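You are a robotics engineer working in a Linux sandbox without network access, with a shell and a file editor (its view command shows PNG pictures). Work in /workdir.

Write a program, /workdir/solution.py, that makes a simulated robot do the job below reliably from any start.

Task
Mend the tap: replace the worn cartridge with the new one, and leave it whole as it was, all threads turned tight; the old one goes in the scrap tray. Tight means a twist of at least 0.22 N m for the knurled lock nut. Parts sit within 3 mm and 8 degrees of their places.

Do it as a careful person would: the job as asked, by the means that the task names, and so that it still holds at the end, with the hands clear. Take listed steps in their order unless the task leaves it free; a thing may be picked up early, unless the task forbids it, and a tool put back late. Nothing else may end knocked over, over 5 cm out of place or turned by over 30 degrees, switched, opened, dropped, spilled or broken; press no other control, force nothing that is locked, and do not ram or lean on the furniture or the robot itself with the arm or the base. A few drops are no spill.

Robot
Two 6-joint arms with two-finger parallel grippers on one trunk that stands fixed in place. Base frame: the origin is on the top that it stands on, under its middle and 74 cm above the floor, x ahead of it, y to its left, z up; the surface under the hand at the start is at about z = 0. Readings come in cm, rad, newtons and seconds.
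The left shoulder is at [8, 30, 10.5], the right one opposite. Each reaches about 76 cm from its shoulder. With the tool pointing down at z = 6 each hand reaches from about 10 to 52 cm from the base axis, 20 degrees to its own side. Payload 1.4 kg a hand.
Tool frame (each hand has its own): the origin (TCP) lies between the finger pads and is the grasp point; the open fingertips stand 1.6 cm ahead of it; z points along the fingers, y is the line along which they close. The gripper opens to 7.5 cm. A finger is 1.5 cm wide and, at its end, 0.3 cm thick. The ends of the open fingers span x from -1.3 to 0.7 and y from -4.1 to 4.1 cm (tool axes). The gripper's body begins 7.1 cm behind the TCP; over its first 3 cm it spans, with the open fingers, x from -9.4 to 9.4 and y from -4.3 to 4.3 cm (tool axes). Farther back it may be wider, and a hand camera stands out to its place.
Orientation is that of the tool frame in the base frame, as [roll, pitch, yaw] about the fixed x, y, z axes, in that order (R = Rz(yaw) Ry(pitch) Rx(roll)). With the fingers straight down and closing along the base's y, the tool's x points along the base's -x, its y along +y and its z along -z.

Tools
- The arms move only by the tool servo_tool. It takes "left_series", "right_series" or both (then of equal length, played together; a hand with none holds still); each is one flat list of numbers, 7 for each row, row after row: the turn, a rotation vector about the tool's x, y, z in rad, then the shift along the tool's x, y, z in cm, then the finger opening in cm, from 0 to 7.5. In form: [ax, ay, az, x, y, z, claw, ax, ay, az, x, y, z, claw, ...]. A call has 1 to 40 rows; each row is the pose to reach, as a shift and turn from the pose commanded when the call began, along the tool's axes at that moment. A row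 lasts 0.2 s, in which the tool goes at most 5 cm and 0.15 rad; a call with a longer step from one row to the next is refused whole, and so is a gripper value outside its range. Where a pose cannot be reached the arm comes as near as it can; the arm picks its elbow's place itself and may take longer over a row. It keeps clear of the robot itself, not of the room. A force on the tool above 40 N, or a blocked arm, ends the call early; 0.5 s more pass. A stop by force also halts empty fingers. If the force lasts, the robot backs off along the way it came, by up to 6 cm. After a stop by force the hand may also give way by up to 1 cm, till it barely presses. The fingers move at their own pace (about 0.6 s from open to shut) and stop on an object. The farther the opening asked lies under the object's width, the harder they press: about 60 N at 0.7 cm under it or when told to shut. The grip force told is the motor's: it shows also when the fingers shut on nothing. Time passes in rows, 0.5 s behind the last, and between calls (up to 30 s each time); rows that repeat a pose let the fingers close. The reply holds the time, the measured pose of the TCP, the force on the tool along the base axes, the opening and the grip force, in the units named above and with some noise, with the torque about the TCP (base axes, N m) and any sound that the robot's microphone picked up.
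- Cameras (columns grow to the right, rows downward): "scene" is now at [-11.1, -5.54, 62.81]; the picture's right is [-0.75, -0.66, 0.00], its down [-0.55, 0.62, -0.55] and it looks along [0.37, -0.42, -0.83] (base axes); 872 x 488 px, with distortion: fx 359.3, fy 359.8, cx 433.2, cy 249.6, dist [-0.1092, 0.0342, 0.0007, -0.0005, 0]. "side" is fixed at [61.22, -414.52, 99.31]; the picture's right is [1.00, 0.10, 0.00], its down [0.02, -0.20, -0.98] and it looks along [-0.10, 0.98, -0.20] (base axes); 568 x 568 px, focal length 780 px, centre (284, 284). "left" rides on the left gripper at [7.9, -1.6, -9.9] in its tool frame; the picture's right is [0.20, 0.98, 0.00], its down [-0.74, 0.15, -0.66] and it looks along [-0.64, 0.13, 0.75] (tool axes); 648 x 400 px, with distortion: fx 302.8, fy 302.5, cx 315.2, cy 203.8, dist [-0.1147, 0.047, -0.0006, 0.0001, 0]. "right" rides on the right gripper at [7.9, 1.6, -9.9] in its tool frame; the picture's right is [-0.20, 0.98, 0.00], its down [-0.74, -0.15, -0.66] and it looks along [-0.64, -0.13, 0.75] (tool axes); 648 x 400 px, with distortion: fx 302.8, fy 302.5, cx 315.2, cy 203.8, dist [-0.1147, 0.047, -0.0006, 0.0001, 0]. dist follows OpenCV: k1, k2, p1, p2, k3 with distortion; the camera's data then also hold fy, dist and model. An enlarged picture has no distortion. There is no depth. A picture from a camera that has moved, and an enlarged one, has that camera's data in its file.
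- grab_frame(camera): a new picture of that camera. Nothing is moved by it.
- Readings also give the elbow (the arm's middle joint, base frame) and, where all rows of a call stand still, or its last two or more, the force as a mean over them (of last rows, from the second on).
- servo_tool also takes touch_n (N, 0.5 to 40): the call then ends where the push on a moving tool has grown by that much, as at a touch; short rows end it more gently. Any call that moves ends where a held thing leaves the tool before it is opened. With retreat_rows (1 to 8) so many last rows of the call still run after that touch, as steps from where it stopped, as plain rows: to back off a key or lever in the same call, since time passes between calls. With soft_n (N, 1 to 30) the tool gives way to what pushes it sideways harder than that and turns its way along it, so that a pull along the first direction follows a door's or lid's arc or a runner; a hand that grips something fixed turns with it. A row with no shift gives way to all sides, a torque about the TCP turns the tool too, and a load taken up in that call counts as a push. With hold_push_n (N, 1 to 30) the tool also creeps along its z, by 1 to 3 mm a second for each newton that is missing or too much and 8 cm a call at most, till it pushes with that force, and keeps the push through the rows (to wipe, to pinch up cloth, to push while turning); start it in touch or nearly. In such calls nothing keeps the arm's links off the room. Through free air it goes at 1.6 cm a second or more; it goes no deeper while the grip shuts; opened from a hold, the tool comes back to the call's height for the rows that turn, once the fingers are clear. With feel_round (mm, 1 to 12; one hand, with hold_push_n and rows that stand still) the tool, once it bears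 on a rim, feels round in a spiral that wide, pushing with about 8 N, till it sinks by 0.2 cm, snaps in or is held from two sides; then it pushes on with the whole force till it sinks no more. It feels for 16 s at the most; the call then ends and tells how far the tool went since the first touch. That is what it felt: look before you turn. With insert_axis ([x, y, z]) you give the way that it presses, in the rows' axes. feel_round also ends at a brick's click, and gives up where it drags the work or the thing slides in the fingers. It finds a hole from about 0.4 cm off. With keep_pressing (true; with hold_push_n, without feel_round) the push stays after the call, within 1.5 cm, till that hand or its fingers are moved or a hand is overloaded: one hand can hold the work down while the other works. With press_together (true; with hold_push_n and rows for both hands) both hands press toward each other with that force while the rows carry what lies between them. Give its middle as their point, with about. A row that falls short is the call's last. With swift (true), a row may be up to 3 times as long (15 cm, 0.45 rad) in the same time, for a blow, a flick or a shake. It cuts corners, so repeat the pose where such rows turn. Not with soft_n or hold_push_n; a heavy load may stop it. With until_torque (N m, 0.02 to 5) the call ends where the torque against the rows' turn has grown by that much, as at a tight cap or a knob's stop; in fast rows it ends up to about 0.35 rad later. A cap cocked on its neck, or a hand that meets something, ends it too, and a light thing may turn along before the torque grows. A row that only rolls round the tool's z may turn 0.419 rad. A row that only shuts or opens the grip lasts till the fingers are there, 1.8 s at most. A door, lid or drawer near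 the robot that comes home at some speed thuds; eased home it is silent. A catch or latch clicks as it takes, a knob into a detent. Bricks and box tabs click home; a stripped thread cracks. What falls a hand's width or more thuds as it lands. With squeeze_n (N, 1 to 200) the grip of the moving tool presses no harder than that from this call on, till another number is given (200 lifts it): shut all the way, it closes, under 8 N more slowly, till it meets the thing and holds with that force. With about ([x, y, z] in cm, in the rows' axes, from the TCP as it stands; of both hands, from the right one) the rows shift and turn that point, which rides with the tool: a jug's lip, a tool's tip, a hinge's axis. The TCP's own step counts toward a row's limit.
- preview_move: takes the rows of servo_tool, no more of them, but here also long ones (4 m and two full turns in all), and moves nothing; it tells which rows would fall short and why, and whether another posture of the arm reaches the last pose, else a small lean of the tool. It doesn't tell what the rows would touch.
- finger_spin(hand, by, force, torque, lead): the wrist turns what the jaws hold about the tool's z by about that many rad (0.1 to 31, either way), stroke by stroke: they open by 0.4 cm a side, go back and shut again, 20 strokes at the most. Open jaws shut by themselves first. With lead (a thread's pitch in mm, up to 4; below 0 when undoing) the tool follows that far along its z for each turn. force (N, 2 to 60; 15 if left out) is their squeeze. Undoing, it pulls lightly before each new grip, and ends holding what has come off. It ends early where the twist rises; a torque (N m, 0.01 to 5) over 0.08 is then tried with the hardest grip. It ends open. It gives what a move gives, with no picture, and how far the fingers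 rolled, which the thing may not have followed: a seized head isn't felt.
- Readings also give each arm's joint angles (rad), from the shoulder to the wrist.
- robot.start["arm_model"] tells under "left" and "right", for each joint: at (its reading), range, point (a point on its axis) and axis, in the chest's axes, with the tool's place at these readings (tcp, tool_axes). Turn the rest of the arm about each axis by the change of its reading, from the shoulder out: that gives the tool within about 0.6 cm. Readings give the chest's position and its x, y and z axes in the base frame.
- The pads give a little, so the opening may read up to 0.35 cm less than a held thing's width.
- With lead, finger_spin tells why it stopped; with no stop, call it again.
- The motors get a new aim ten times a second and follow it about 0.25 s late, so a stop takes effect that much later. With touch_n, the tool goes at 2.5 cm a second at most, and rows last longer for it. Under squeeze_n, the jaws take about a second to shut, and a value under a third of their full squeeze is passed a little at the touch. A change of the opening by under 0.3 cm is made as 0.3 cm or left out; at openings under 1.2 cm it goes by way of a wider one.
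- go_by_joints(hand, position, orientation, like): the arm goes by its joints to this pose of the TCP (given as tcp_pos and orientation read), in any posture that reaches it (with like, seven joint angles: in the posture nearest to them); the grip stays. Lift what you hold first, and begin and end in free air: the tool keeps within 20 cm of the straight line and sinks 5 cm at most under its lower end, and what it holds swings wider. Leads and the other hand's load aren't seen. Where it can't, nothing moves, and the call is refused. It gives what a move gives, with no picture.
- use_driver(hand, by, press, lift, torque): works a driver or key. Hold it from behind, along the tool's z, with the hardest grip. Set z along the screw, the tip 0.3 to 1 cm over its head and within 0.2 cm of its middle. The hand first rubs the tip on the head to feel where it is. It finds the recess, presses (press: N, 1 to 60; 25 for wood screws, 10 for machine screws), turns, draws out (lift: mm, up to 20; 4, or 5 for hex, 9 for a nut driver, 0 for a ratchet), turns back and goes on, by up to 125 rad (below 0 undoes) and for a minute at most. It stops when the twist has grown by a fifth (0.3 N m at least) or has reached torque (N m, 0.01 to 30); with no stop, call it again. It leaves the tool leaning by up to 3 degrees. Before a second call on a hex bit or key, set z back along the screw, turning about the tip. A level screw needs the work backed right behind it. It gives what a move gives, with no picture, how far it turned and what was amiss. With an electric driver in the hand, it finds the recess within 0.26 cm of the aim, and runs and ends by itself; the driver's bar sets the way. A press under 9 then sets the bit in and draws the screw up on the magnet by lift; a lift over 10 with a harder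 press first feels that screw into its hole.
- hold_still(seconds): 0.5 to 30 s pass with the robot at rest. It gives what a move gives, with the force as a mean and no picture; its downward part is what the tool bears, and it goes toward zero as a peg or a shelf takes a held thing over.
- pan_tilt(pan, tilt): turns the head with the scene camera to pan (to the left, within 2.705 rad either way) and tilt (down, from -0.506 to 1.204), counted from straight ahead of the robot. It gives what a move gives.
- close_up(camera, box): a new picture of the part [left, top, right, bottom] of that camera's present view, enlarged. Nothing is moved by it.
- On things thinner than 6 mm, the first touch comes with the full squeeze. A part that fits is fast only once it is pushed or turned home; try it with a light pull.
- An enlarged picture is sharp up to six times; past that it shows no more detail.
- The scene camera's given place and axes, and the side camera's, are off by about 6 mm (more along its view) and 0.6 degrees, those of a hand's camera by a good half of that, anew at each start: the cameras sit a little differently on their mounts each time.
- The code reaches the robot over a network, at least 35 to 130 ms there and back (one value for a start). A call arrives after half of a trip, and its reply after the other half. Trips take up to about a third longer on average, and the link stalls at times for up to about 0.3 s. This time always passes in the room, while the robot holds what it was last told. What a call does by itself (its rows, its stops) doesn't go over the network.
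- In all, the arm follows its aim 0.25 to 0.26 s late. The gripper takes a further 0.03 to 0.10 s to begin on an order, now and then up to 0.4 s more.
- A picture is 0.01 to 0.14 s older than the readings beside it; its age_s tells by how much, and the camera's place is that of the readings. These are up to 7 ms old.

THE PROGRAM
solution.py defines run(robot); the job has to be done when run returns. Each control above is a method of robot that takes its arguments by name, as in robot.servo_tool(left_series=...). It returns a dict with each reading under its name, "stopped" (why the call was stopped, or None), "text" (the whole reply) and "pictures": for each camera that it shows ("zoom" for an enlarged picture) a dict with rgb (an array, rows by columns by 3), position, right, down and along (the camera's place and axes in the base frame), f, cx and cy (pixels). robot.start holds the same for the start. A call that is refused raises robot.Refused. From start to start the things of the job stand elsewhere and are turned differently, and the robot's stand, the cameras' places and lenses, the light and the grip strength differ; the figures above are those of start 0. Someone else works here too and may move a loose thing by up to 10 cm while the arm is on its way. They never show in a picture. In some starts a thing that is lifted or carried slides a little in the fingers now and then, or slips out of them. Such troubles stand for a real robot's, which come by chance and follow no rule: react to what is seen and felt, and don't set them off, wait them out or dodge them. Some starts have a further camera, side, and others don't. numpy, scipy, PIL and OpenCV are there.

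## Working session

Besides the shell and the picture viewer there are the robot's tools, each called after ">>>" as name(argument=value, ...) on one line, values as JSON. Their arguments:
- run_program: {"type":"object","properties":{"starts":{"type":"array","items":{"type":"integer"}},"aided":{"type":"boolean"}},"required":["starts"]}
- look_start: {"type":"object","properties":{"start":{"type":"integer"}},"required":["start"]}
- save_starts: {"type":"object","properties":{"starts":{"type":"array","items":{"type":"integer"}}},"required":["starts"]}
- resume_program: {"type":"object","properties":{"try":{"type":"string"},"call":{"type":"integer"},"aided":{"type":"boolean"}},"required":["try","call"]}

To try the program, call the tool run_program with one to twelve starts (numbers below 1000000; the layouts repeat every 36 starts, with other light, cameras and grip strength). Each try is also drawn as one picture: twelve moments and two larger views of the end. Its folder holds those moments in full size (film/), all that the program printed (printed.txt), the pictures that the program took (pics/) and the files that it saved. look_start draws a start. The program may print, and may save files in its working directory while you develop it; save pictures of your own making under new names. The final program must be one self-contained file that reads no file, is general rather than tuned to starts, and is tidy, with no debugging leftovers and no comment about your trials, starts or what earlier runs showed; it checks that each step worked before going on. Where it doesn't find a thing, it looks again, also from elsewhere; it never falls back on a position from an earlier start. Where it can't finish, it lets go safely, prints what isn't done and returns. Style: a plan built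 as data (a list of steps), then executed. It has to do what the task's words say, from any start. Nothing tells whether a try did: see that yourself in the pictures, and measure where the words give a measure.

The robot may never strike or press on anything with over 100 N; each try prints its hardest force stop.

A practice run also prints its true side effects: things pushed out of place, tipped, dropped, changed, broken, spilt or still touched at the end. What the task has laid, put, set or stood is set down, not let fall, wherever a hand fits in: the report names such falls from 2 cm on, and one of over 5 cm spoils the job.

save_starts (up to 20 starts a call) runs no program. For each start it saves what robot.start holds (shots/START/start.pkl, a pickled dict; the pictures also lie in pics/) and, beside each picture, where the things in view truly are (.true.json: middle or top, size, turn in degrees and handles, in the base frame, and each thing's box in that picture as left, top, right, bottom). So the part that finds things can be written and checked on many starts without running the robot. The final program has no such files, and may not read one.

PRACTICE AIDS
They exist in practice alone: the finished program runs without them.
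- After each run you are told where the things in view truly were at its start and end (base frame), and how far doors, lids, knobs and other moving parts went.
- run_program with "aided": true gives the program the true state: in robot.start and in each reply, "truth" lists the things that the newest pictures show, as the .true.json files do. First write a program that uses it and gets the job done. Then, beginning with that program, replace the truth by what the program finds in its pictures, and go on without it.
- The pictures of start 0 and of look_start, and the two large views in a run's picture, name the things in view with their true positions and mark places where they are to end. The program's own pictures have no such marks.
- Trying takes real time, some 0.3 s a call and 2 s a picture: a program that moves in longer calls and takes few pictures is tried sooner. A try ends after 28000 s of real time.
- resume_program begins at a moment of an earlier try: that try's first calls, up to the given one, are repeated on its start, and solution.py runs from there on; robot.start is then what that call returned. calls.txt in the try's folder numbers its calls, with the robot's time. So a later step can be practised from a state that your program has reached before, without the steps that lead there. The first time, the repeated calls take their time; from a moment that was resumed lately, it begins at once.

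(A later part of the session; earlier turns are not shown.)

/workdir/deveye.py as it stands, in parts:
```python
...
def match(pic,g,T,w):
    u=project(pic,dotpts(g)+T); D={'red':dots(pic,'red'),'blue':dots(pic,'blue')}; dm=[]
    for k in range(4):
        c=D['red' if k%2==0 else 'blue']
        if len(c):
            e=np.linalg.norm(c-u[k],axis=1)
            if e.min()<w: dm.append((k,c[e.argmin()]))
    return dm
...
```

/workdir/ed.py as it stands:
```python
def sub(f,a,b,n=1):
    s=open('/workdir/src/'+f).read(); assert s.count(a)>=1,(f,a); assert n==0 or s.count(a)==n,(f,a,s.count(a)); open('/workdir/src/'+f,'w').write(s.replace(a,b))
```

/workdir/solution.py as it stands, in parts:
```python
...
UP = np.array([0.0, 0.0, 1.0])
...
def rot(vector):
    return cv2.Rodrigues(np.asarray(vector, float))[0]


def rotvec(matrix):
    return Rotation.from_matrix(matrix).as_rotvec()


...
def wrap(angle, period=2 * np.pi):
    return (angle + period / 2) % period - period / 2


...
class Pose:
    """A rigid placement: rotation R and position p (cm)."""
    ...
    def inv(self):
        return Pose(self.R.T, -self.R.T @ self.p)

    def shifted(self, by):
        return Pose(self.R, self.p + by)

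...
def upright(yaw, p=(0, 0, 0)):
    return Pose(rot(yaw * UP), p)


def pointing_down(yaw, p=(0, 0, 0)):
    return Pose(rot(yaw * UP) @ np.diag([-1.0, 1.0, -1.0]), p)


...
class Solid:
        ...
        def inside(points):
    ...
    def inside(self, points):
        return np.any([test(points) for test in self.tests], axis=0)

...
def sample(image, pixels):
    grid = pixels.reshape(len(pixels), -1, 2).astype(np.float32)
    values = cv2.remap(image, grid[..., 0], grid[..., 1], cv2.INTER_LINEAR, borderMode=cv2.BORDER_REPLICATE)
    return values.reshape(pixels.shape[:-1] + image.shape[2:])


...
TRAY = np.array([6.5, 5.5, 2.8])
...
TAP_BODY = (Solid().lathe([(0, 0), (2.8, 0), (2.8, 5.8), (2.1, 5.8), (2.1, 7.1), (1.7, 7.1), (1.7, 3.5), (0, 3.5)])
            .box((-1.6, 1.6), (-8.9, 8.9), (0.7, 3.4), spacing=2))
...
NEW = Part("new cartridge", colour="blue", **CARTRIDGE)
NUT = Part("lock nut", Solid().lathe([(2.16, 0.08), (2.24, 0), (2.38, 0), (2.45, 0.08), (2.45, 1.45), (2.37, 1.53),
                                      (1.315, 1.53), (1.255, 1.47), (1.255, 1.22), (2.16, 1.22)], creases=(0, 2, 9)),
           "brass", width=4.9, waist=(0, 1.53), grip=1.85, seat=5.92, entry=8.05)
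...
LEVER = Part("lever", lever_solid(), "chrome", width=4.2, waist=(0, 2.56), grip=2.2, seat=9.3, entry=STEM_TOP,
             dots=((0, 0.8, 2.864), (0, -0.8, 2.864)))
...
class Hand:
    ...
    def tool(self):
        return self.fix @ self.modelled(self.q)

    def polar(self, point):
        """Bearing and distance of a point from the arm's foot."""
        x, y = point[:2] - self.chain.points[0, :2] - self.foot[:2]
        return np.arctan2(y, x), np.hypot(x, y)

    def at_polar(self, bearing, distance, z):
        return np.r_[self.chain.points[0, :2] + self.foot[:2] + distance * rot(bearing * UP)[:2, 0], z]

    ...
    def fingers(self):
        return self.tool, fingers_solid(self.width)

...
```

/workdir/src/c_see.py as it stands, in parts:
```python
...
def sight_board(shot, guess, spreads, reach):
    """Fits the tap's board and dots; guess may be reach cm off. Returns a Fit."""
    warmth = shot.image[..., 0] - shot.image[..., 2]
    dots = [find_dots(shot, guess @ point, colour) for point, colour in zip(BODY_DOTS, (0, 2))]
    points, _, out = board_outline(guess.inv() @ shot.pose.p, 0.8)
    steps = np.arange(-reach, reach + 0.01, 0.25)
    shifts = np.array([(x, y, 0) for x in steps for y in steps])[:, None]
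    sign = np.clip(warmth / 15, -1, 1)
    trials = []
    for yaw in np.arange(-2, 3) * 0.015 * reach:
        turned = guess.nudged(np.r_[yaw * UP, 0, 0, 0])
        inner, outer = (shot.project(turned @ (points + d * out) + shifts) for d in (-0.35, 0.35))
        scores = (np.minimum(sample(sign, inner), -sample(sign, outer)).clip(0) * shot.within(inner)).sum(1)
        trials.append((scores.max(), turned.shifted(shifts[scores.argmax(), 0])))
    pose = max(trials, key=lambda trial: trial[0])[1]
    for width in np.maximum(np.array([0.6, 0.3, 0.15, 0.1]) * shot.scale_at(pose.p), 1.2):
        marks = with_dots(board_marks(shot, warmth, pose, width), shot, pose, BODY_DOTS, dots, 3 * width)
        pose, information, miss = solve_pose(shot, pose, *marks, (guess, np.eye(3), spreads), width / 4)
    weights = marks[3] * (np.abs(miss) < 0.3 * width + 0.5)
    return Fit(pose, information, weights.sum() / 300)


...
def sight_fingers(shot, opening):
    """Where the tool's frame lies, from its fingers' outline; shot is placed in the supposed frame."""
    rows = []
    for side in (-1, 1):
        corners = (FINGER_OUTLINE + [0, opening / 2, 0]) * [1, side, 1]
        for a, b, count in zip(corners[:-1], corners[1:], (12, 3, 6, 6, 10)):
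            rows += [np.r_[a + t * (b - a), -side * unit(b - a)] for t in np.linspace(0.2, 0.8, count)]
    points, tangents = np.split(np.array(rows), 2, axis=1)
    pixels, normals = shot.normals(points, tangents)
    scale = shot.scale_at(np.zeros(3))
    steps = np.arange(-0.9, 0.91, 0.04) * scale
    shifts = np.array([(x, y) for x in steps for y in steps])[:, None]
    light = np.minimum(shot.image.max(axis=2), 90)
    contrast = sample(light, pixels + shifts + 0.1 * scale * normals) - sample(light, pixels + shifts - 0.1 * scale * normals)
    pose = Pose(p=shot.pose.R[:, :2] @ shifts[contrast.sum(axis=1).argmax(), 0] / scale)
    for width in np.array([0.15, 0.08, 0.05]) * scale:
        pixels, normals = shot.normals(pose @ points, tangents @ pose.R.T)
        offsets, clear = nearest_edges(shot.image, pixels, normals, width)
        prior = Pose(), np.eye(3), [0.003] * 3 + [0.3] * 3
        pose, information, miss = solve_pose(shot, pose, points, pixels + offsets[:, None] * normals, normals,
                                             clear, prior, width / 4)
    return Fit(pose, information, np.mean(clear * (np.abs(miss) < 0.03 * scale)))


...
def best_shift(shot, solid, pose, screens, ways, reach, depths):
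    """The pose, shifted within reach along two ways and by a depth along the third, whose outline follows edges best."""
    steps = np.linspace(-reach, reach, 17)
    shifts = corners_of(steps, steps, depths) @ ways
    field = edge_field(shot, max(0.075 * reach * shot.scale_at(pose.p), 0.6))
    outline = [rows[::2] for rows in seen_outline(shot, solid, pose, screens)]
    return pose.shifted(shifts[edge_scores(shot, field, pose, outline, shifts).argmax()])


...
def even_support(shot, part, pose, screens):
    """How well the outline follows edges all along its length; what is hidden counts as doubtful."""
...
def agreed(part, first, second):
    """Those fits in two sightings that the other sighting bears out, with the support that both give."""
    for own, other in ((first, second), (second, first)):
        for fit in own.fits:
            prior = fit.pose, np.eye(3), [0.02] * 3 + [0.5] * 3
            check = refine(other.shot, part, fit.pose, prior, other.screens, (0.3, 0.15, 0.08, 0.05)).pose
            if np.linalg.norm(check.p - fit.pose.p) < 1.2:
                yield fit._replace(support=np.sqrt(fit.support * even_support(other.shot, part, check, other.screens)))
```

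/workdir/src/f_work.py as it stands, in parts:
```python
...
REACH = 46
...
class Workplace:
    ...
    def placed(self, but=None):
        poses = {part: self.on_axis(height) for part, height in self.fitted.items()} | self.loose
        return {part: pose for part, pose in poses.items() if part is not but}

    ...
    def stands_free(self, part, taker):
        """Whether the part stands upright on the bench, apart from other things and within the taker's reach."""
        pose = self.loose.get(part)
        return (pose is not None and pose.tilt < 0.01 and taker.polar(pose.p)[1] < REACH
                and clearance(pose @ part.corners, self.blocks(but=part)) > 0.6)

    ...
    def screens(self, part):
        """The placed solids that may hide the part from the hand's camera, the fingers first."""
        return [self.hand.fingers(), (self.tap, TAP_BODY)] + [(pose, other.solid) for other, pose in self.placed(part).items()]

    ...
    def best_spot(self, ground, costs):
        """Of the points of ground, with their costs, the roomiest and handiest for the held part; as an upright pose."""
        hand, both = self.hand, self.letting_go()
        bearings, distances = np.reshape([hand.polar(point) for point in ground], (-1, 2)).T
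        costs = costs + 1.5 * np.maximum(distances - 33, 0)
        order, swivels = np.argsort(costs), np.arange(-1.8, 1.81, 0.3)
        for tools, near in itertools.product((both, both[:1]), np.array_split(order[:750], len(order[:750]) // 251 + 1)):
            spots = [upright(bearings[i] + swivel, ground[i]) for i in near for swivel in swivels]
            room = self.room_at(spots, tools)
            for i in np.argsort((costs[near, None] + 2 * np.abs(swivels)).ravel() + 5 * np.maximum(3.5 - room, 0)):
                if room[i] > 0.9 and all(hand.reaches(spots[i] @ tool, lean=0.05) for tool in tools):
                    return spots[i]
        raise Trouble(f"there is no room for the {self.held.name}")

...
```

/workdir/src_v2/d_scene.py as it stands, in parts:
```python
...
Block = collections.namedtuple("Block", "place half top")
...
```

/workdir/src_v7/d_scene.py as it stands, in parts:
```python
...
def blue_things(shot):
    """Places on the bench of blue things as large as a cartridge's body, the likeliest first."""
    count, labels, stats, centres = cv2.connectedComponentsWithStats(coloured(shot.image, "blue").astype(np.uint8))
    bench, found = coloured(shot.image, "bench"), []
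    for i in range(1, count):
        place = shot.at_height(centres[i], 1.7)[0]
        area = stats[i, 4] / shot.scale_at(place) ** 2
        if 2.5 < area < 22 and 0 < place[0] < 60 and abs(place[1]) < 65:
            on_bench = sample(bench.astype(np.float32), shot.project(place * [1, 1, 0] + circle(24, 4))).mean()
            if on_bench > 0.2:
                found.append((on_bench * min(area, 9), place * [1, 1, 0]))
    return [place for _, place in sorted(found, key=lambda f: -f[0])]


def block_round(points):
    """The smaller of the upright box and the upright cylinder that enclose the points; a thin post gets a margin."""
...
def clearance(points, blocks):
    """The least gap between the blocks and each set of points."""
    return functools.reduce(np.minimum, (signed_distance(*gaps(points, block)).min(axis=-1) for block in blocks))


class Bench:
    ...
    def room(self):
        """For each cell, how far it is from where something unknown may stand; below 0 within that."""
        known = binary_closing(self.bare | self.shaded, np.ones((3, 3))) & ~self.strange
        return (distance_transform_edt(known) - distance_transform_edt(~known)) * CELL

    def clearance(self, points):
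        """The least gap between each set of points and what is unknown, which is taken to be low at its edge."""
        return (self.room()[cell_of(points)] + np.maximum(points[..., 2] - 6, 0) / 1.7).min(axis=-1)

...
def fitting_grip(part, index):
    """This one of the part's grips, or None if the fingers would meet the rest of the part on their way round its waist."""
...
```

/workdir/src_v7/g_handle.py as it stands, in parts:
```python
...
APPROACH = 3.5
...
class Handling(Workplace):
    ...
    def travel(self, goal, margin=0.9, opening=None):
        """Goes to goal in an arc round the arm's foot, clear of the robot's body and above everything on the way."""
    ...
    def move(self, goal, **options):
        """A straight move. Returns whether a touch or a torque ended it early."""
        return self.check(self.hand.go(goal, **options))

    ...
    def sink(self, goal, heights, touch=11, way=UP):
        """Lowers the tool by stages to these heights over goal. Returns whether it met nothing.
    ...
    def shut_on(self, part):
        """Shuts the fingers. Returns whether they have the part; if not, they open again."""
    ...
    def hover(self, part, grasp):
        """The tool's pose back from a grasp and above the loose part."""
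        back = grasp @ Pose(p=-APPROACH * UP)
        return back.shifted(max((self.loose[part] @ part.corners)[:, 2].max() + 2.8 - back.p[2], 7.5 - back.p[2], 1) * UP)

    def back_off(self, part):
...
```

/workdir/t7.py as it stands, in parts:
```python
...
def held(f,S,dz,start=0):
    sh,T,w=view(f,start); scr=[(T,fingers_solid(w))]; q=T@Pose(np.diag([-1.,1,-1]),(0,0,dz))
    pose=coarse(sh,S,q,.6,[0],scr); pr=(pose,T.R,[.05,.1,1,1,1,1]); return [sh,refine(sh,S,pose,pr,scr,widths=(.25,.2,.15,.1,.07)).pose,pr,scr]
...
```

```bash
cd /workdir && python3 - <<'E'
from ed import sub
sub('c_see.py','''    trials = []
''','''    matches = []
''')
sub('c_see.py','trials.append(','matches.append(')
sub('c_see.py','max(trials, key=lambda trial: trial[0])','max(matches, key=lambda match: match[0])')
sub('c_see.py','''    contrast = sample(light, pixels + shifts + 0.1 * scale * normals) - sample(light, pixels + shifts - 0.1 * scale * normals)
    pose = Pose(p=shot.pose.R[:, :2] @ shifts[contrast.sum(axis=1).argmax(), 0] / scale)
''','''    outer, inner = (sample(light, pixels + shifts + d * scale * normals) for d in (0.1, -0.1))
    pose = Pose(p=shot.pose.R[:, :2] @ shifts[(outer - inner).sum(axis=1).argmax(), 0] / scale)
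''')
sub('c_see.py','"""The pose, shifted within reach along two ways and by a depth along the third, whose outline follows edges best."""','"""Shifts the pose, within reach along two ways and by a depth along the third, to where edges bear it out."""')
sub('c_see.py','''                yield fit._replace(support=np.sqrt(fit.support * even_support(other.shot, part, check, other.screens)))''','''                support = even_support(other.shot, part, check, other.screens)
                yield fit._replace(support=np.sqrt(fit.support * support))''')
sub('d_scene.py','count, labels, stats, centres = cv2.connectedComponentsWithStats(coloured','count, _, stats, centres = cv2.connectedComponentsWithStats(coloured')
E
sh mk.sh final; awk 'length>120{print NR": "$0}' solution.py
```

```text
2184 solution.py
867:         score = np.sqrt(np.abs(fill)) * (fill + cv2.filter2D(bench - inner, -1, rim) - 2 * cv2.filter2D(bench, -1, body))
1030:     """This one of the part's grips, or None if the fingers would meet the rest of the part on their way round its waist."""
1318:         return part in self.loose and np.all(np.abs(self.tray.inv() @ self.loose[part] @ part.middle)[:2] < TRAY[:2] - 1.5)
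1330:         return blocks + [block_round(pose @ piece) for part, pose in self.placed(but).items() for piece in part.solid.pieces]
1336:         return blocks + [Block(upright(hand.tool.yaw, hand.tool.p), (9, 4), 2, 60) for hand in self.hands if hand is not self.hand]
1340:         return [self.hand.fingers(), (self.tap, TAP_BODY)] + [(pose, other.solid) for other, pose in self.placed(part).items()]
1380:         return np.array([point + z * UP for point, top in zip(ground, tops) for z in np.arange(0, top + 0.1, 1.8)]).reshape(-1, 3)
1385:         apart = 1 - np.mean(np.any([solid.inside(place.inv() @ points) for place, solid in self.screens(part)[1:]], axis=0))
1432:             costs += 4 * ((np.linalg.norm(places - failed.p, axis=1) < 1.5) & (np.sum(turns * failed.R, axis=(1, 2)) > 2.85))
1462:         regrip = next(filter(None, (fitting_grip(part, i) for i in np.argsort(costs + 3 * np.maximum(np.abs(yaws) - 1.6, 0)))))
1466:         """For each spot (an upright pose), the least gap that is left round the held part and the hand at these poses."""
1476:         """Of the points of ground, with their costs, the roomiest and handiest for the held part; as an upright pose."""
1481:         for tools, near in itertools.product((both, both[:1]), np.array_split(order[:750], len(order[:750]) // 251 + 1)):
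1495:         if not self.held.keyed and any(pose and taker.polar(pose.p)[1] > REACH - 1 for pose in (self.tray, self.loose.get(NEW))):
1550:             ends.append(np.r_[bearing, distance, wrap(pose.yaw - bearing), rotvec(pointing_down(pose.yaw).R.T @ pose.R)])
1561:             path.append(pose.shifted(detours[np.minimum(clearance(pose @ points + detours[:, None], body), 1.5).argmax()]))
1602:         self.travel(pointing_down(bearing, self.hand.at_polar(bearing, distance, 16.5)), opening=None if self.held else 7.5)
1676:             guesses = [tool @ Pose(rot(pitch * across) @ turn, pinch) @ Pose(p=-part.pinch) for pitch in sorted(pitches, key=abs)]
1684:         """Looks whether the part sits square on the tap. If so, notes its height and returns its pose against its seat."""
1690:         if fit.support < 0.55 or seen.tilt > 0.15 or np.linalg.norm(seen.p[:2]) > 0.5 or (part is LEVER and abs(seen.yaw) > 0.4):
1781:         return back.shifted(max((self.loose[part] @ part.corners)[:, 2].max() + 2.8 - back.p[2], 7.5 - back.p[2], 1) * UP)
1836:             self.move(goal.shifted(-1.2 * UP), step=0.15, touch_n=9 if aloft and before < goal.p[2] + 1.5 else 6, hold=0)
1960:         if not (self.sink(grasp, (self.hand.tool.p[2] - grasp.p[2] - 1, 1.0, 0.4, 0.0)) and (part is NUT or self.shut_on(part))):
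1967:         if self.move(grasp.shifted(0.9 * UP), step=0.15, hold=0) or self.move(grasp.shifted(lift * UP), step=0.5, touch_n=20):
```

```bash
cd /workdir && python3 - <<'E'
from ed import sub
sub('d_scene.py','''        score = np.sqrt(np.abs(fill)) * (fill + cv2.filter2D(bench - inner, -1, rim) - 2 * cv2.filter2D(bench, -1, body))
''','''        setting = cv2.filter2D(bench - inner, -1, rim) - 2 * cv2.filter2D(bench, -1, body)
        score = np.sqrt(np.abs(fill)) * (fill + setting)
''')
sub('d_scene.py','"""This one of the part\'s grips, or None if the fingers would meet the rest of the part on their way round its waist."""','"""This one of the part\'s grips, or None if the fingers would meet the part before they reach its waist."""')
sub('f_work.py','''        return part in self.loose and np.all(np.abs(self.tray.inv() @ self.loose[part] @ part.middle)[:2] < TRAY[:2] - 1.5)
''','''        pose = self.loose.get(part)
        return pose is not None and np.all(np.abs(self.tray.inv() @ pose @ part.middle)[:2] < TRAY[:2] - 1.5)
''')
sub('f_work.py','''        return blocks + [block_round(pose @ piece) for part, pose in self.placed(but).items() for piece in part.solid.pieces]
''','''        return blocks + [block_round(pose @ piece)
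                         for part, pose in self.placed(but).items() for piece in part.solid.pieces]
''')
sub('f_work.py','''        return blocks + [Block(upright(hand.tool.yaw, hand.tool.p), (9, 4), 2, 60) for hand in self.hands if hand is not self.hand]
''','''        return blocks + [Block(upright(hand.tool.yaw, hand.tool.p), (9, 4), 2, 60)
                         for hand in self.hands if hand is not self.hand]
''')
sub('f_work.py','''        return [self.hand.fingers(), (self.tap, TAP_BODY)] + [(pose, other.solid) for other, pose in self.placed(part).items()]
''','''        others = [(pose, other.solid) for other, pose in self.placed(part).items()]
        return [self.hand.fingers(), (self.tap, TAP_BODY)] + others
''')
sub('f_work.py','''        return np.array([point + z * UP for point, top in zip(ground, tops) for z in np.arange(0, top + 0.1, 1.8)]).reshape(-1, 3)
''','''        places = [point + z * UP for point, top in zip(ground, tops) for z in np.arange(0, top + 0.1, 1.8)]
        return np.reshape(places, (-1, 3))
''')
sub('f_work.py','''        apart = 1 - np.mean(np.any([solid.inside(place.inv() @ points) for place, solid in self.screens(part)[1:]], axis=0))
''','''        buried = [solid.inside(place.inv() @ points) for place, solid in self.screens(part)[1:]]
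        apart = 1 - np.mean(np.any(buried, axis=0))
''')
sub('f_work.py','''            costs += 4 * ((np.linalg.norm(places - failed.p, axis=1) < 1.5) & (np.sum(turns * failed.R, axis=(1, 2)) > 2.85))
''','''            same_turn = np.sum(turns * failed.R, axis=(1, 2)) > 2.85
            costs += 4 * (same_turn & (np.linalg.norm(places - failed.p, axis=1) < 1.5))
''')
sub('f_work.py','''        regrip = next(filter(None, (fitting_grip(part, i) for i in np.argsort(costs + 3 * np.maximum(np.abs(yaws) - 1.6, 0)))))
''','''        order = np.argsort(costs + 3 * np.maximum(np.abs(yaws) - 1.6, 0))
        regrip = next(filter(None, (fitting_grip(part, i) for i in order)))
''')
sub('f_work.py','"""For each spot (an upright pose), the least gap that is left round the held part and the hand at these poses."""','"""For each spot (an upright pose), the least gap left round the held part and the hand at these poses."""')
sub('f_work.py','"""Of the points of ground, with their costs, the roomiest and handiest for the held part; as an upright pose."""','"""Of the points of ground, with their costs, the roomiest and handiest for the held part, as a pose."""')
sub('f_work.py','''        order, swivels = np.argsort(costs), np.arange(-1.8, 1.81, 0.3)
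        for tools, near in itertools.product((both, both[:1]), np.array_split(order[:750], len(order[:750]) // 251 + 1)):
''','''        order, swivels = np.argsort(costs)[:750], np.arange(-1.8, 1.81, 0.3)
        for tools, near in itertools.product((both, both[:1]), np.array_split(order, len(order) // 251 + 1)):
''')
sub('f_work.py','''        if not self.held.keyed and any(pose and taker.polar(pose.p)[1] > REACH - 1 for pose in (self.tray, self.loose.get(NEW))):
''','''        far_off = any(pose and taker.polar(pose.p)[1] > REACH - 1 for pose in (self.tray, self.loose.get(NEW)))
        if far_off and not self.held.keyed:
''')
sub('g_handle.py','''            ends.append(np.r_[bearing, distance, wrap(pose.yaw - bearing), rotvec(pointing_down(pose.yaw).R.T @ pose.R)])
''','''            lean = rotvec(pointing_down(pose.yaw).R.T @ pose.R)
            ends.append(np.r_[bearing, distance, wrap(pose.yaw - bearing), lean])
''')
sub('g_handle.py','''            path.append(pose.shifted(detours[np.minimum(clearance(pose @ points + detours[:, None], body), 1.5).argmax()]))
''','''            room = np.minimum(clearance(pose @ points + detours[:, None], body), 1.5)
            path.append(pose.shifted(detours[room.argmax()]))
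''')
sub('g_handle.py','''        self.travel(pointing_down(bearing, self.hand.at_polar(bearing, distance, 16.5)), opening=None if self.held else 7.5)
''','''        goal = pointing_down(bearing, self.hand.at_polar(bearing, distance, 16.5))
        self.travel(goal, opening=None if self.held else 7.5)
''')
sub('g_handle.py','''            guesses = [tool @ Pose(rot(pitch * across) @ turn, pinch) @ Pose(p=-part.pinch) for pitch in sorted(pitches, key=abs)]
''','''            guesses = [tool @ Pose(rot(pitch * across) @ turn, pinch) @ Pose(p=-part.pinch)
                       for pitch in sorted(pitches, key=abs)]
''')
sub('g_handle.py','"""Looks whether the part sits square on the tap. If so, notes its height and returns its pose against its seat."""','"""Looks whether the part sits square on the tap. If so, returns its pose against its seat."""')
sub('g_handle.py','''        if fit.support < 0.55 or seen.tilt > 0.15 or np.linalg.norm(seen.p[:2]) > 0.5 or (part is LEVER and abs(seen.yaw) > 0.4):
''','''        askew = seen.tilt > 0.15 or (part is LEVER and abs(seen.yaw) > 0.4)
        if fit.support < 0.55 or askew or np.linalg.norm(seen.p[:2]) > 0.5:
''')
sub('g_handle.py','''        back = grasp @ Pose(p=-APPROACH * UP)
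        return back.shifted(max((self.loose[part] @ part.corners)[:, 2].max() + 2.8 - back.p[2], 7.5 - back.p[2], 1) * UP)
''','''        back, top = grasp @ Pose(p=-APPROACH * UP), (self.loose[part] @ part.corners)[:, 2].max()
        return back.shifted(max(top + 2.8 - back.p[2], 7.5 - back.p[2], 1) * UP)
''')
sub('g_handle.py','''            self.move(goal.shifted(-1.2 * UP), step=0.15, touch_n=9 if aloft and before < goal.p[2] + 1.5 else 6, hold=0)
''','''            touch = 9 if aloft and before < goal.p[2] + 1.5 else 6
            self.move(goal.shifted(-1.2 * UP), step=0.15, touch_n=touch, hold=0)
''')
sub('h_job.py','''        if not (self.sink(grasp, (self.hand.tool.p[2] - grasp.p[2] - 1, 1.0, 0.4, 0.0)) and (part is NUT or self.shut_on(part))):
''','''        stages = self.hand.tool.p[2] - grasp.p[2] - 1, 1.0, 0.4, 0.0
        if not (self.sink(grasp, stages) and (part is NUT or self.shut_on(part))):
''')
sub('h_job.py','''        if self.move(grasp.shifted(0.9 * UP), step=0.15, hold=0) or self.move(grasp.shifted(lift * UP), step=0.5, touch_n=20):
''','''        if (self.move(grasp.shifted(0.9 * UP), step=0.15, hold=0)
                or self.move(grasp.shifted(lift * UP), step=0.5, touch_n=20)):
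''')
E
sh mk.sh final; awk 'length>120{print NR": "$0}' solution.py; cp solution.py final_v8.py; cp -r src src_v8
```

```text
2202 solution.py
```

>>> run_program(starts=[1191,1206])

```text
start 1191: the program ran to its end; ended at 566 s after 350 calls; force stops 0; side effects: none; picture: runs/046_start1191/film.png
truly, at the start (base frame, cm): new cartridge middle [29.8, -26.2, 3.8], turned 6.0 degrees; chrome dome cover middle [23.5, -10.0, 7.5], turned -90.0 degrees; tap lever middle [19.9, -10.0, 11.3], turned -90.0 degrees; scrap tray top [34.6, -40.2, 0.4], turned -69.0 degrees; scrap tray middle [34.6, -40.2, 1.4], turned -69.0 degrees; shower head carton middle [50.0, 42.0, 4.0], turned -99.0 degrees; cartridge carton middle [58.0, -41.0, 4.8], turned -99.0 degrees; leaflet middle [57.8, -3.0, 13.3], turned -83.0 degrees; shower hose carton middle [52.0, -62.0, 3.0], turned -99.0 degrees
truly, at the end (base frame, cm): new cartridge middle [23.5, -10.0, 7.4], turned 90.0 degrees; chrome dome cover middle [23.5, -10.0, 7.5], turned -90.0 degrees; tap lever middle [19.9, -10.0, 11.3], turned -90.0 degrees; worn cartridge middle [35.3, -40.4, 4.2], turned -118.0 degrees; scrap tray top [34.6, -40.2, 0.4], turned -69.0 degrees; shower head carton middle [50.0, 42.0, 4.0], turned -99.0 degrees; scrap tray middle [34.6, -40.2, 1.4], turned -69.0 degrees; shower hose carton middle [52.0, -62.0, 3.0], turned -99.0 degrees; cartridge carton middle [58.0, -41.0, 4.8], turned -99.0 degrees; leaflet middle [57.8, -3.0, 13.3], turned -83.0 degrees
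The tap is mended.

start 1206: the program ran to its end; ended at 571 s after 343 calls; force stops 0; side effects: none; picture: runs/046_start1206/film.png
truly, at the start (base frame, cm): new cartridge middle [29.1, 13.3, 3.8], turned 166.0 degrees; chrome dome cover middle [13.5, 10.0, 7.5], turned -90.0 degrees; tap lever middle [9.9, 10.0, 11.3], turned -90.0 degrees; scrap tray top [15.4, -11.9, 0.4], turned -109.0 degrees; cartridge carton middle [48.0, -21.0, 4.8], turned -99.0 degrees; shower hose carton middle [42.0, -42.0, 3.0], turned -99.0 degrees; leaflet middle [52.2, 8.9, 13.3], turned -89.0 degrees; scrap tray middle [15.4, -11.9, 1.4], turned -109.0 degrees; shower head carton middle [40.0, 62.0, 4.0], turned -99.0 degrees
truly, at the end (base frame, cm): new cartridge middle [13.4, 10.0, 7.4], turned 90.0 degrees; chrome dome cover middle [13.5, 10.0, 7.5], turned -90.0 degrees; tap lever middle [9.9, 9.9, 11.3], turned -89.0 degrees; worn cartridge middle [16.2, -12.4, 4.2], turned -105.0 degrees; scrap tray top [15.4, -11.9, 0.4], turned -109.0 degrees; cartridge carton middle [48.0, -21.0, 4.8], turned -99.0 degrees; shower hose carton middle [42.0, -42.0, 3.0], turned -99.0 degrees; shower head carton middle [40.0, 62.0, 4.0], turned -99.0 degrees; scrap tray middle [15.4, -11.9, 1.4], turned -109.0 degrees; leaflet middle [52.2, 8.9, 13.3], turned -89.0 degrees
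The tap is mended.
```

>>> run_program(starts=[20,21,22,23,24,25,26,27,28,29,30,31])

```text
start 20: the program ran to its end; ended at 565 s after 353 calls; force stops 0; side effects: none; picture: runs/047_start20/film.png
truly, at the start (base frame, cm): new cartridge middle [34.0, -3.9, 3.8], turned 42.0 degrees; chrome dome cover middle [23.5, -10.0, 7.5], turned -90.0 degrees; tap lever middle [19.9, -10.0, 11.3], turned -90.0 degrees; scrap tray top [39.4, -21.5, 0.4], turned 33.0 degrees; scrap tray middle [39.4, -21.5, 1.4], turned 33.0 degrees; shower head carton middle [50.0, 42.0, 4.0], turned -99.0 degrees; cartridge carton middle [58.0, -41.0, 4.8], turned -99.0 degrees; leaflet middle [60.5, -2.8, 13.3], turned -93.0 degrees; shower hose carton middle [52.0, -62.0, 3.0], turned -99.0 degrees
truly, at the end (base frame, cm): new cartridge middle [23.5, -10.0, 7.4], turned -90.0 degrees; chrome dome cover middle [23.5, -10.0, 7.5], turned -91.0 degrees; tap lever middle [19.9, -10.0, 11.3], turned -90.0 degrees; worn cartridge middle [39.1, -22.0, 4.2], turned -99.0 degrees; scrap tray top [39.4, -21.5, 0.4], turned 33.0 degrees; shower head carton middle [50.0, 42.0, 4.0], turned -99.0 degrees; scrap tray middle [39.4, -21.5, 1.4], turned 33.0 degrees; shower hose carton middle [52.0, -62.0, 3.0], turned -99.0 degrees; cartridge carton middle [58.0, -41.0, 4.8], turned -99.0 degrees; leaflet middle [60.5, -2.8, 13.3], turned -93.0 degrees
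The tap is mended.

start 21: the program ran to its end; ended at 561 s after 356 calls; force stops 0; side effects: none; picture: runs/047_start21/film.png
truly, at the start (base frame, cm): new cartridge middle [36.2, -28.9, 3.8], turned 7.0 degrees; chrome dome cover middle [23.5, -10.0, 7.5], turned -90.0 degrees; tap lever middle [19.9, -10.0, 11.3], turned -90.0 degrees; scrap tray top [23.9, -34.7, 0.4], turned 3.0 degrees; shower head carton middle [50.0, 42.0, 4.0], turned -99.0 degrees; scrap tray middle [23.9, -34.7, 1.4], turned 3.0 degrees; cartridge carton middle [58.0, -41.0, 4.8], turned -99.0 degrees; leaflet middle [54.7, -4.0, 13.3], turned -77.0 degrees; shower hose carton middle [52.0, -62.0, 3.0], turned -99.0 degrees
truly, at the end (base frame, cm): chrome dome cover middle [23.5, -10.0, 7.5], turned 3.0 degrees; tap lever middle [19.9, -10.0, 11.3], turned -91.0 degrees; worn cartridge middle [24.1, -35.2, 4.2], turned -179.0 degrees; scrap tray top [23.9, -34.7, 0.4], turned 3.0 degrees; shower head carton middle [50.0, 42.0, 4.0], turned -99.0 degrees; scrap tray middle [23.9, -34.7, 1.4], turned 3.0 degrees; shower hose carton middle [52.0, -62.0, 3.0], turned -99.0 degrees; cartridge carton middle [58.0, -41.0, 4.8], turned -99.0 degrees; leaflet middle [54.7, -4.0, 13.3], turned -77.0 degrees
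The tap is mended.

start 22: the program ran to its end; ended at 566 s after 346 calls; force stops 0; side effects: none; picture: runs/047_start22/film.png
truly, at the start (base frame, cm): new cartridge middle [14.5, -8.8, 3.8], turned 16.0 degrees; chrome dome cover middle [23.5, -10.0, 7.5], turned -90.0 degrees; tap lever middle [19.9, -10.0, 11.3], turned -90.0 degrees; shower head carton middle [50.0, 42.0, 4.0], turned -99.0 degrees; scrap tray middle [23.3, -35.7, 1.4], turned 167.0 degrees; cartridge carton middle [58.0, -41.0, 4.8], turned -99.0 degrees; leaflet middle [54.8, -1.8, 13.3], turned -99.0 degrees; shower hose carton middle [52.0, -62.0, 3.0], turned -99.0 degrees
truly, at the end (base frame, cm): new cartridge middle [23.6, -10.0, 7.4], turned 90.0 degrees; chrome dome cover middle [23.5, -10.0, 7.5], turned -91.0 degrees; tap lever middle [19.9, -9.9, 11.3], turned -91.0 degrees; worn cartridge middle [23.8, -35.8, 4.2], turned -65.0 degrees; scrap tray top [23.3, -35.7, 0.4], turned 167.0 degrees; shower head carton middle [50.0, 42.0, 4.0], turned -99.0 degrees; scrap tray middle [23.3, -35.7, 1.4], turned 167.0 degrees; shower hose carton middle [52.0, -62.0, 3.0], turned -99.0 degrees; cartridge carton middle [58.0, -41.0, 4.8], turned -99.0 degrees; leaflet middle [54.8, -1.8, 13.3], turned -99.0 degrees
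The tap is mended.

start 23: the program ran to its end; ended at 557 s after 356 calls; force stops 0; side effects: none; picture: runs/047_start23/film.png
truly, at the start (base frame, cm): new cartridge middle [39.5, -25.9, 3.8], turned 34.0 degrees; chrome dome cover middle [23.5, -20.0, 7.5], turned -90.0 degrees; tap lever middle [19.9, -20.0, 11.3], turned -90.0 degrees; scrap tray top [22.4, -41.3, 0.4], turned 163.0 degrees; shower head carton middle [50.0, 32.0, 4.0], turned -99.0 degrees; leaflet middle [55.6, -23.6, 13.3], turned -92.0 degrees; scrap tray middle [22.4, -41.3, 1.4], turned 163.0 degrees; cartridge carton middle [58.0, -51.0, 4.8], turned -99.0 degrees
truly, at the end (base frame, cm): new cartridge middle [23.5, -20.0, 7.4], turned 91.0 degrees; chrome dome cover middle [23.5, -20.0, 7.5], turned -90.0 degrees; tap lever middle [19.9, -20.0, 11.3], turned -90.0 degrees; worn cartridge middle [22.5, -41.6, 4.2], turned -163.0 degrees; scrap tray top [22.4, -41.3, 0.4], turned 163.0 degrees; shower head carton middle [50.0, 32.0, 4.0], turned -99.0 degrees; scrap tray middle [22.4, -41.3, 1.4], turned 163.0 degrees; cartridge carton middle [58.0, -51.0, 4.8], turned -99.0 degrees; leaflet middle [55.6, -23.6, 13.3], turned -92.0 degrees; shower hose carton middle [52.0, -72.0, 3.0], turned -99.0 degrees
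The tap is mended.

start 24: the program ran to its end; ended at 537 s after 341 calls; force stops 0; side effects: none; picture: runs/047_start24/film.png
truly, at the start (base frame, cm): new cartridge middle [26.2, -35.9, 3.8], turned -44.0 degrees; chrome dome cover middle [18.5, -15.0, 7.5], turned -90.0 degrees; tap lever middle [14.9, -15.0, 11.3], turned -90.0 degrees; scrap tray top [16.4, -48.9, 0.4], turned -118.0 degrees; shower head carton middle [45.0, 37.0, 4.0], turned -99.0 degrees; leaflet middle [47.3, -14.2, 13.3], turned -106.0 degrees; scrap tray middle [16.4, -48.9, 1.4], turned -118.0 degrees; cartridge carton middle [53.0, -46.0, 4.8], turned -99.0 degrees; shower hose carton middle [47.0, -67.0, 3.0], turned -99.0 degrees
truly, at the end (base frame, cm): new cartridge middle [18.5, -15.0, 7.4], turned 90.0 degrees; chrome dome cover middle [18.5, -15.0, 7.5], turned -90.0 degrees; tap lever middle [14.9, -14.9, 11.3], turned -91.0 degrees; worn cartridge middle [16.2, -49.5, 4.2], turned -175.0 degrees; scrap tray top [16.4, -48.9, 0.4], turned -118.0 degrees; shower head carton middle [45.0, 37.0, 4.0], turned -99.0 degrees; scrap tray middle [16.4, -48.9, 1.4], turned -118.0 degrees; cartridge carton middle [53.0, -46.0, 4.8], turned -99.0 degrees; shower hose carton middle [47.0, -67.0, 3.0], turned -99.0 degrees; leaflet middle [47.3, -14.2, 13.3], turned -106.0 degrees
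The tap is mended.

start 25: the program ran to its end; ended at 556 s after 356 calls; force stops 0; side effects: none; picture: runs/047_start25/film.png
truly, at the start (base frame, cm): new cartridge middle [10.2, -13.6, 3.8], turned -101.0 degrees; chrome dome cover middle [23.5, -10.0, 7.5], turned -90.0 degrees; tap lever middle [19.9, -10.0, 11.3], turned -90.0 degrees; scrap tray top [34.9, -41.3, 0.4], turned -92.0 degrees; scrap tray middle [34.9, -41.3, 1.4], turned -92.0 degrees; shower head carton middle [50.0, 42.0, 4.0], turned -99.0 degrees; cartridge carton middle [58.0, -41.0, 4.8], turned -99.0 degrees; leaflet middle [52.4, -7.9, 13.3], turned -107.0 degrees; shower hose carton middle [52.0, -62.0, 3.0], turned -99.0 degrees
truly, at the end (base frame, cm): new cartridge middle [23.5, -10.0, 7.4], turned -90.0 degrees; chrome dome cover middle [23.5, -10.0, 7.5], turned -90.0 degrees; tap lever middle [19.9, -10.0, 11.3], turned -90.0 degrees; worn cartridge middle [35.7, -41.9, 4.2], turned -117.0 degrees; scrap tray top [34.9, -41.3, 0.4], turned -92.0 degrees; shower head carton middle [50.0, 42.0, 4.0], turned -99.0 degrees; scrap tray middle [34.9, -41.3, 1.4], turned -92.0 degrees; shower hose carton middle [52.0, -62.0, 3.0], turned -99.0 degrees; cartridge carton middle [58.0, -41.0, 4.8], turned -99.0 degrees; leaflet middle [52.4, -7.9, 13.3], turned -107.0 degrees
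The tap is mended.

start 26: the program ran to its end; ended at 575 s after 350 calls; force stops 0; side effects: none; picture: runs/047_start26/film.png
truly, at the start (base frame, cm): new cartridge middle [35.1, -18.3, 3.8], turned -147.0 degrees; chrome dome cover middle [23.5, -10.0, 7.5], turned -90.0 degrees; tap lever middle [19.9, -10.0, 11.3], turned -90.0 degrees; scrap tray top [34.3, -40.1, 0.4], turned -66.0 degrees; scrap tray middle [34.3, -40.1, 1.4], turned -66.0 degrees; shower head carton middle [50.0, 42.0, 4.0], turned -99.0 degrees; cartridge carton middle [58.0, -41.0, 4.8], turned -99.0 degrees; leaflet middle [56.4, -12.3, 13.3], turned -82.0 degrees; shower hose carton middle [52.0, -62.0, 3.0], turned -99.0 degrees
truly, at the end (base frame, cm): new cartridge middle [23.5, -10.0, 7.4], turned -90.0 degrees; chrome dome cover middle [23.5, -10.0, 7.5], turned -90.0 degrees; tap lever middle [19.9, -10.0, 11.3], turned -90.0 degrees; worn cartridge middle [35.0, -40.0, 4.2], turned -114.0 degrees; scrap tray top [34.3, -40.1, 0.4], turned -66.0 degrees; shower head carton middle [50.0, 42.0, 4.0], turned -99.0 degrees; scrap tray middle [34.3, -40.1, 1.4], turned -66.0 degrees; shower hose carton middle [52.0, -62.0, 3.0], turned -99.0 degrees; cartridge carton middle [58.0, -41.0, 4.8], turned -99.0 degrees
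The tap is mended.

start 27: the program ran to its end; ended at 556 s after 366 calls; force stops 0; side effects: none; picture: runs/047_start27/film.png
truly, at the start (base frame, cm): new cartridge middle [33.7, -14.9, 3.8], turned 8.0 degrees; chrome dome cover middle [23.5, -10.0, 7.5], turned -90.0 degrees; tap lever middle [19.9, -10.0, 11.3], turned -90.0 degrees; scrap tray top [25.3, -40.4, 0.4], turned -57.0 degrees; shower head carton middle [50.0, 42.0, 4.0], turned -99.0 degrees; scrap tray middle [25.3, -40.4, 1.4], turned -57.0 degrees; cartridge carton middle [58.0, -41.0, 4.8], turned -99.0 degrees; leaflet middle [55.2, -5.6, 13.3], turned -89.0 degrees; shower hose carton middle [52.0, -62.0, 3.0], turned -99.0 degrees
truly, at the end (base frame, cm): new cartridge middle [23.5, -10.0, 7.4], turned 90.0 degrees; chrome dome cover middle [23.5, -10.0, 7.5], turned -91.0 degrees; tap lever middle [19.9, -10.0, 11.3], turned -90.0 degrees; worn cartridge middle [25.9, -40.8, 4.2], turned -125.0 degrees; scrap tray top [25.3, -40.4, 0.4], turned -57.0 degrees; scrap tray middle [25.3, -40.4, 1.4], turned -57.0 degrees; shower head carton middle [50.0, 42.0, 4.0], turned -99.0 degrees; shower hose carton middle [52.0, -62.0, 3.0], turned -99.0 degrees; cartridge carton middle [58.0, -41.0, 4.8], turned -99.0 degrees; leaflet middle [55.2, -5.6, 13.3], turned -89.0 degrees
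The tap is mended.

start 28: the program ran to its end; ended at 563 s after 351 calls; force stops 0; side effects: none; picture: runs/047_start28/film.png
truly, at the start (base frame, cm): new cartridge middle [29.6, -9.1, 3.8], turned -55.0 degrees; chrome dome cover middle [23.5, -20.0, 7.5], turned -90.0 degrees; tap lever middle [19.9, -20.0, 11.3], turned -90.0 degrees; shower head carton middle [50.0, 32.0, 4.0], turned -99.0 degrees; leaflet middle [53.9, -21.4, 13.3], turned -73.0 degrees; scrap tray middle [28.1, -49.4, 1.4], turned -98.0 degrees; cartridge carton middle [58.0, -51.0, 4.8], turned -99.0 degrees
truly, at the end (base frame, cm): chrome dome cover middle [23.5, -20.0, 7.5], turned -90.0 degrees; tap lever middle [19.9, -20.0, 11.3], turned -90.0 degrees; worn cartridge middle [28.5, -49.9, 4.2], turned -137.0 degrees; scrap tray top [28.1, -49.4, 0.4], turned -98.0 degrees; shower head carton middle [50.0, 32.0, 4.0], turned -99.0 degrees; scrap tray middle [28.1, -49.4, 1.4], turned -98.0 degrees; cartridge carton middle [58.0, -51.0, 4.8], turned -99.0 degrees; leaflet middle [53.9, -21.4, 13.3], turned -73.0 degrees; shower hose carton middle [52.0, -72.0, 3.0], turned -99.0 degrees
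The tap is mended.

start 29: the program ran to its end; ended at 566 s after 348 calls; force stops 0; side effects: none; picture: runs/047_start29/film.png
truly, at the start (base frame, cm): new cartridge middle [37.5, -22.2, 3.8], turned 114.0 degrees; chrome dome cover middle [23.5, -10.0, 7.5], turned -90.0 degrees; tap lever middle [19.9, -10.0, 11.3], turned -90.0 degrees; scrap tray top [32.2, -41.7, 0.4], turned -113.0 degrees; shower head carton middle [50.0, 42.0, 4.0], turned -99.0 degrees; scrap tray middle [32.2, -41.7, 1.4], turned -113.0 degrees; cartridge carton middle [58.0, -41.0, 4.8], turned -99.0 degrees; leaflet middle [57.6, -0.4, 13.3], turned -81.0 degrees; shower hose carton middle [52.0, -62.0, 3.0], turned -99.0 degrees
truly, at the end (base frame, cm): new cartridge middle [23.5, -10.0, 7.4], turned 90.0 degrees; chrome dome cover middle [23.5, -10.0, 7.5], turned -90.0 degrees; tap lever middle [19.9, -10.0, 11.3], turned -89.0 degrees; worn cartridge middle [32.7, -42.1, 4.2], turned -119.0 degrees; scrap tray top [32.2, -41.7, 0.4], turned -113.0 degrees; scrap tray middle [32.2, -41.7, 1.4], turned -113.0 degrees; shower head carton middle [50.0, 42.0, 4.0], turned -99.0 degrees; shower hose carton middle [52.0, -62.0, 3.0], turned -99.0 degrees; cartridge carton middle [58.0, -41.0, 4.8], turned -99.0 degrees; leaflet middle [57.6, -0.4, 13.3], turned -81.0 degrees
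The tap is mended.

start 30: the program ran to its end; ended at 545 s after 340 calls; force stops 0; side effects: none; picture: runs/047_start30/film.png
truly, at the start (base frame, cm): new cartridge middle [28.6, -36.4, 3.8], turned -148.0 degrees; chrome dome cover middle [23.5, -20.0, 7.5], turned -90.0 degrees; tap lever middle [19.9, -20.0, 11.3], turned -90.0 degrees; scrap tray top [16.7, -51.4, 0.4], turned -99.0 degrees; leaflet middle [51.8, -20.4, 13.3], turned -108.0 degrees; shower head carton middle [50.0, 32.0, 4.0], turned -99.0 degrees; cartridge carton middle [58.0, -51.0, 4.8], turned -99.0 degrees; scrap tray middle [16.7, -51.4, 1.4], turned -99.0 degrees
truly, at the end (base frame, cm): new cartridge middle [23.6, -20.0, 7.4], turned -90.0 degrees; chrome dome cover middle [23.5, -20.0, 7.5], turned -90.0 degrees; tap lever middle [19.9, -20.0, 11.3], turned -91.0 degrees; worn cartridge middle [17.0, -52.3, 4.2], turned -158.0 degrees; scrap tray top [16.7, -51.4, 0.4], turned -99.0 degrees; shower head carton middle [50.0, 32.0, 4.0], turned -99.0 degrees; scrap tray middle [16.7, -51.4, 1.4], turned -99.0 degrees; cartridge carton middle [58.0, -51.0, 4.8], turned -99.0 degrees; leaflet middle [51.8, -20.4, 13.3], turned -108.0 degrees; shower hose carton middle [52.0, -72.0, 3.0], turned -99.0 degrees
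The tap is mended.

start 31: the program ran to its end; ended at 651 s after 417 calls; force stops 0; side effects: none; picture: runs/047_start31/film.png
truly, at the start (base frame, cm): new cartridge middle [34.0, -25.3, 3.8], turned -37.0 degrees; chrome dome cover middle [23.5, -10.0, 7.5], turned -90.0 degrees; tap lever middle [19.9, -10.0, 11.3], turned -90.0 degrees; scrap tray top [23.0, -38.2, 0.4], turned -76.0 degrees; shower head carton middle [50.0, 42.0, 4.0], turned -99.0 degrees; scrap tray middle [23.0, -38.2, 1.4], turned -76.0 degrees; cartridge carton middle [58.0, -41.0, 4.8], turned -99.0 degrees; leaflet middle [51.5, 0.1, 13.3], turned -96.0 degrees; shower hose carton middle [52.0, -62.0, 3.0], turned -99.0 degrees
truly, at the end (base frame, cm): new cartridge middle [23.5, -10.0, 7.4], turned -90.0 degrees; chrome dome cover middle [23.5, -10.0, 7.5], turned -90.0 degrees; tap lever middle [19.9, -10.0, 11.3], turned -90.0 degrees; worn cartridge middle [23.0, -37.8, 4.2], turned -70.0 degrees; scrap tray top [23.0, -38.2, 0.4], turned -76.0 degrees; scrap tray middle [23.0, -38.2, 1.4], turned -76.0 degrees; shower head carton middle [50.0, 42.0, 4.0], turned -99.0 degrees; leaflet middle [51.5, 0.1, 13.3], turned -96.0 degrees; shower hose carton middle [52.0, -62.0, 3.0], turned -99.0 degrees; cartridge carton middle [58.0, -41.0, 4.8], turned -99.0 degrees
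The tap is mended.
```

```bash
cd /workdir; ls runs/047_start21 runs/047_start21/film | head -40; sed -n '228,246p' runs/047_start21/calls.txt | cut -c1-220
```

```text
runs/047_start21:
calls.txt
film
film.png
pics
printed.txt
solution.py

runs/047_start21/film:
00_0s.png
01_13s.png
02_47s.png
03_69s.png
04_94s.png
05_130s.png
06_170s.png
07_235s.png
08_296s.png
09_373s.png
10_517s.png
11_561s.png
228 390.9 s servo_tool
229 395.9 s servo_tool
230 397.1 s servo_tool
231 400.1 s servo_tool
232 402.4 s servo_tool
233 407.0 s servo_tool
234 408.2 s servo_tool
235 411.3 s servo_tool
236 413.7 s servo_tool
237 416.5 s servo_tool
238 417.9 s servo_tool
239 418.7 s servo_tool
240 420.3 s servo_tool
241 421.7 s servo_tool
242 423.1 s servo_tool
243 424.5 s servo_tool
244 425.4 s servo_tool
245 426.6 s servo_tool
246 429.2 s servo_tool
```

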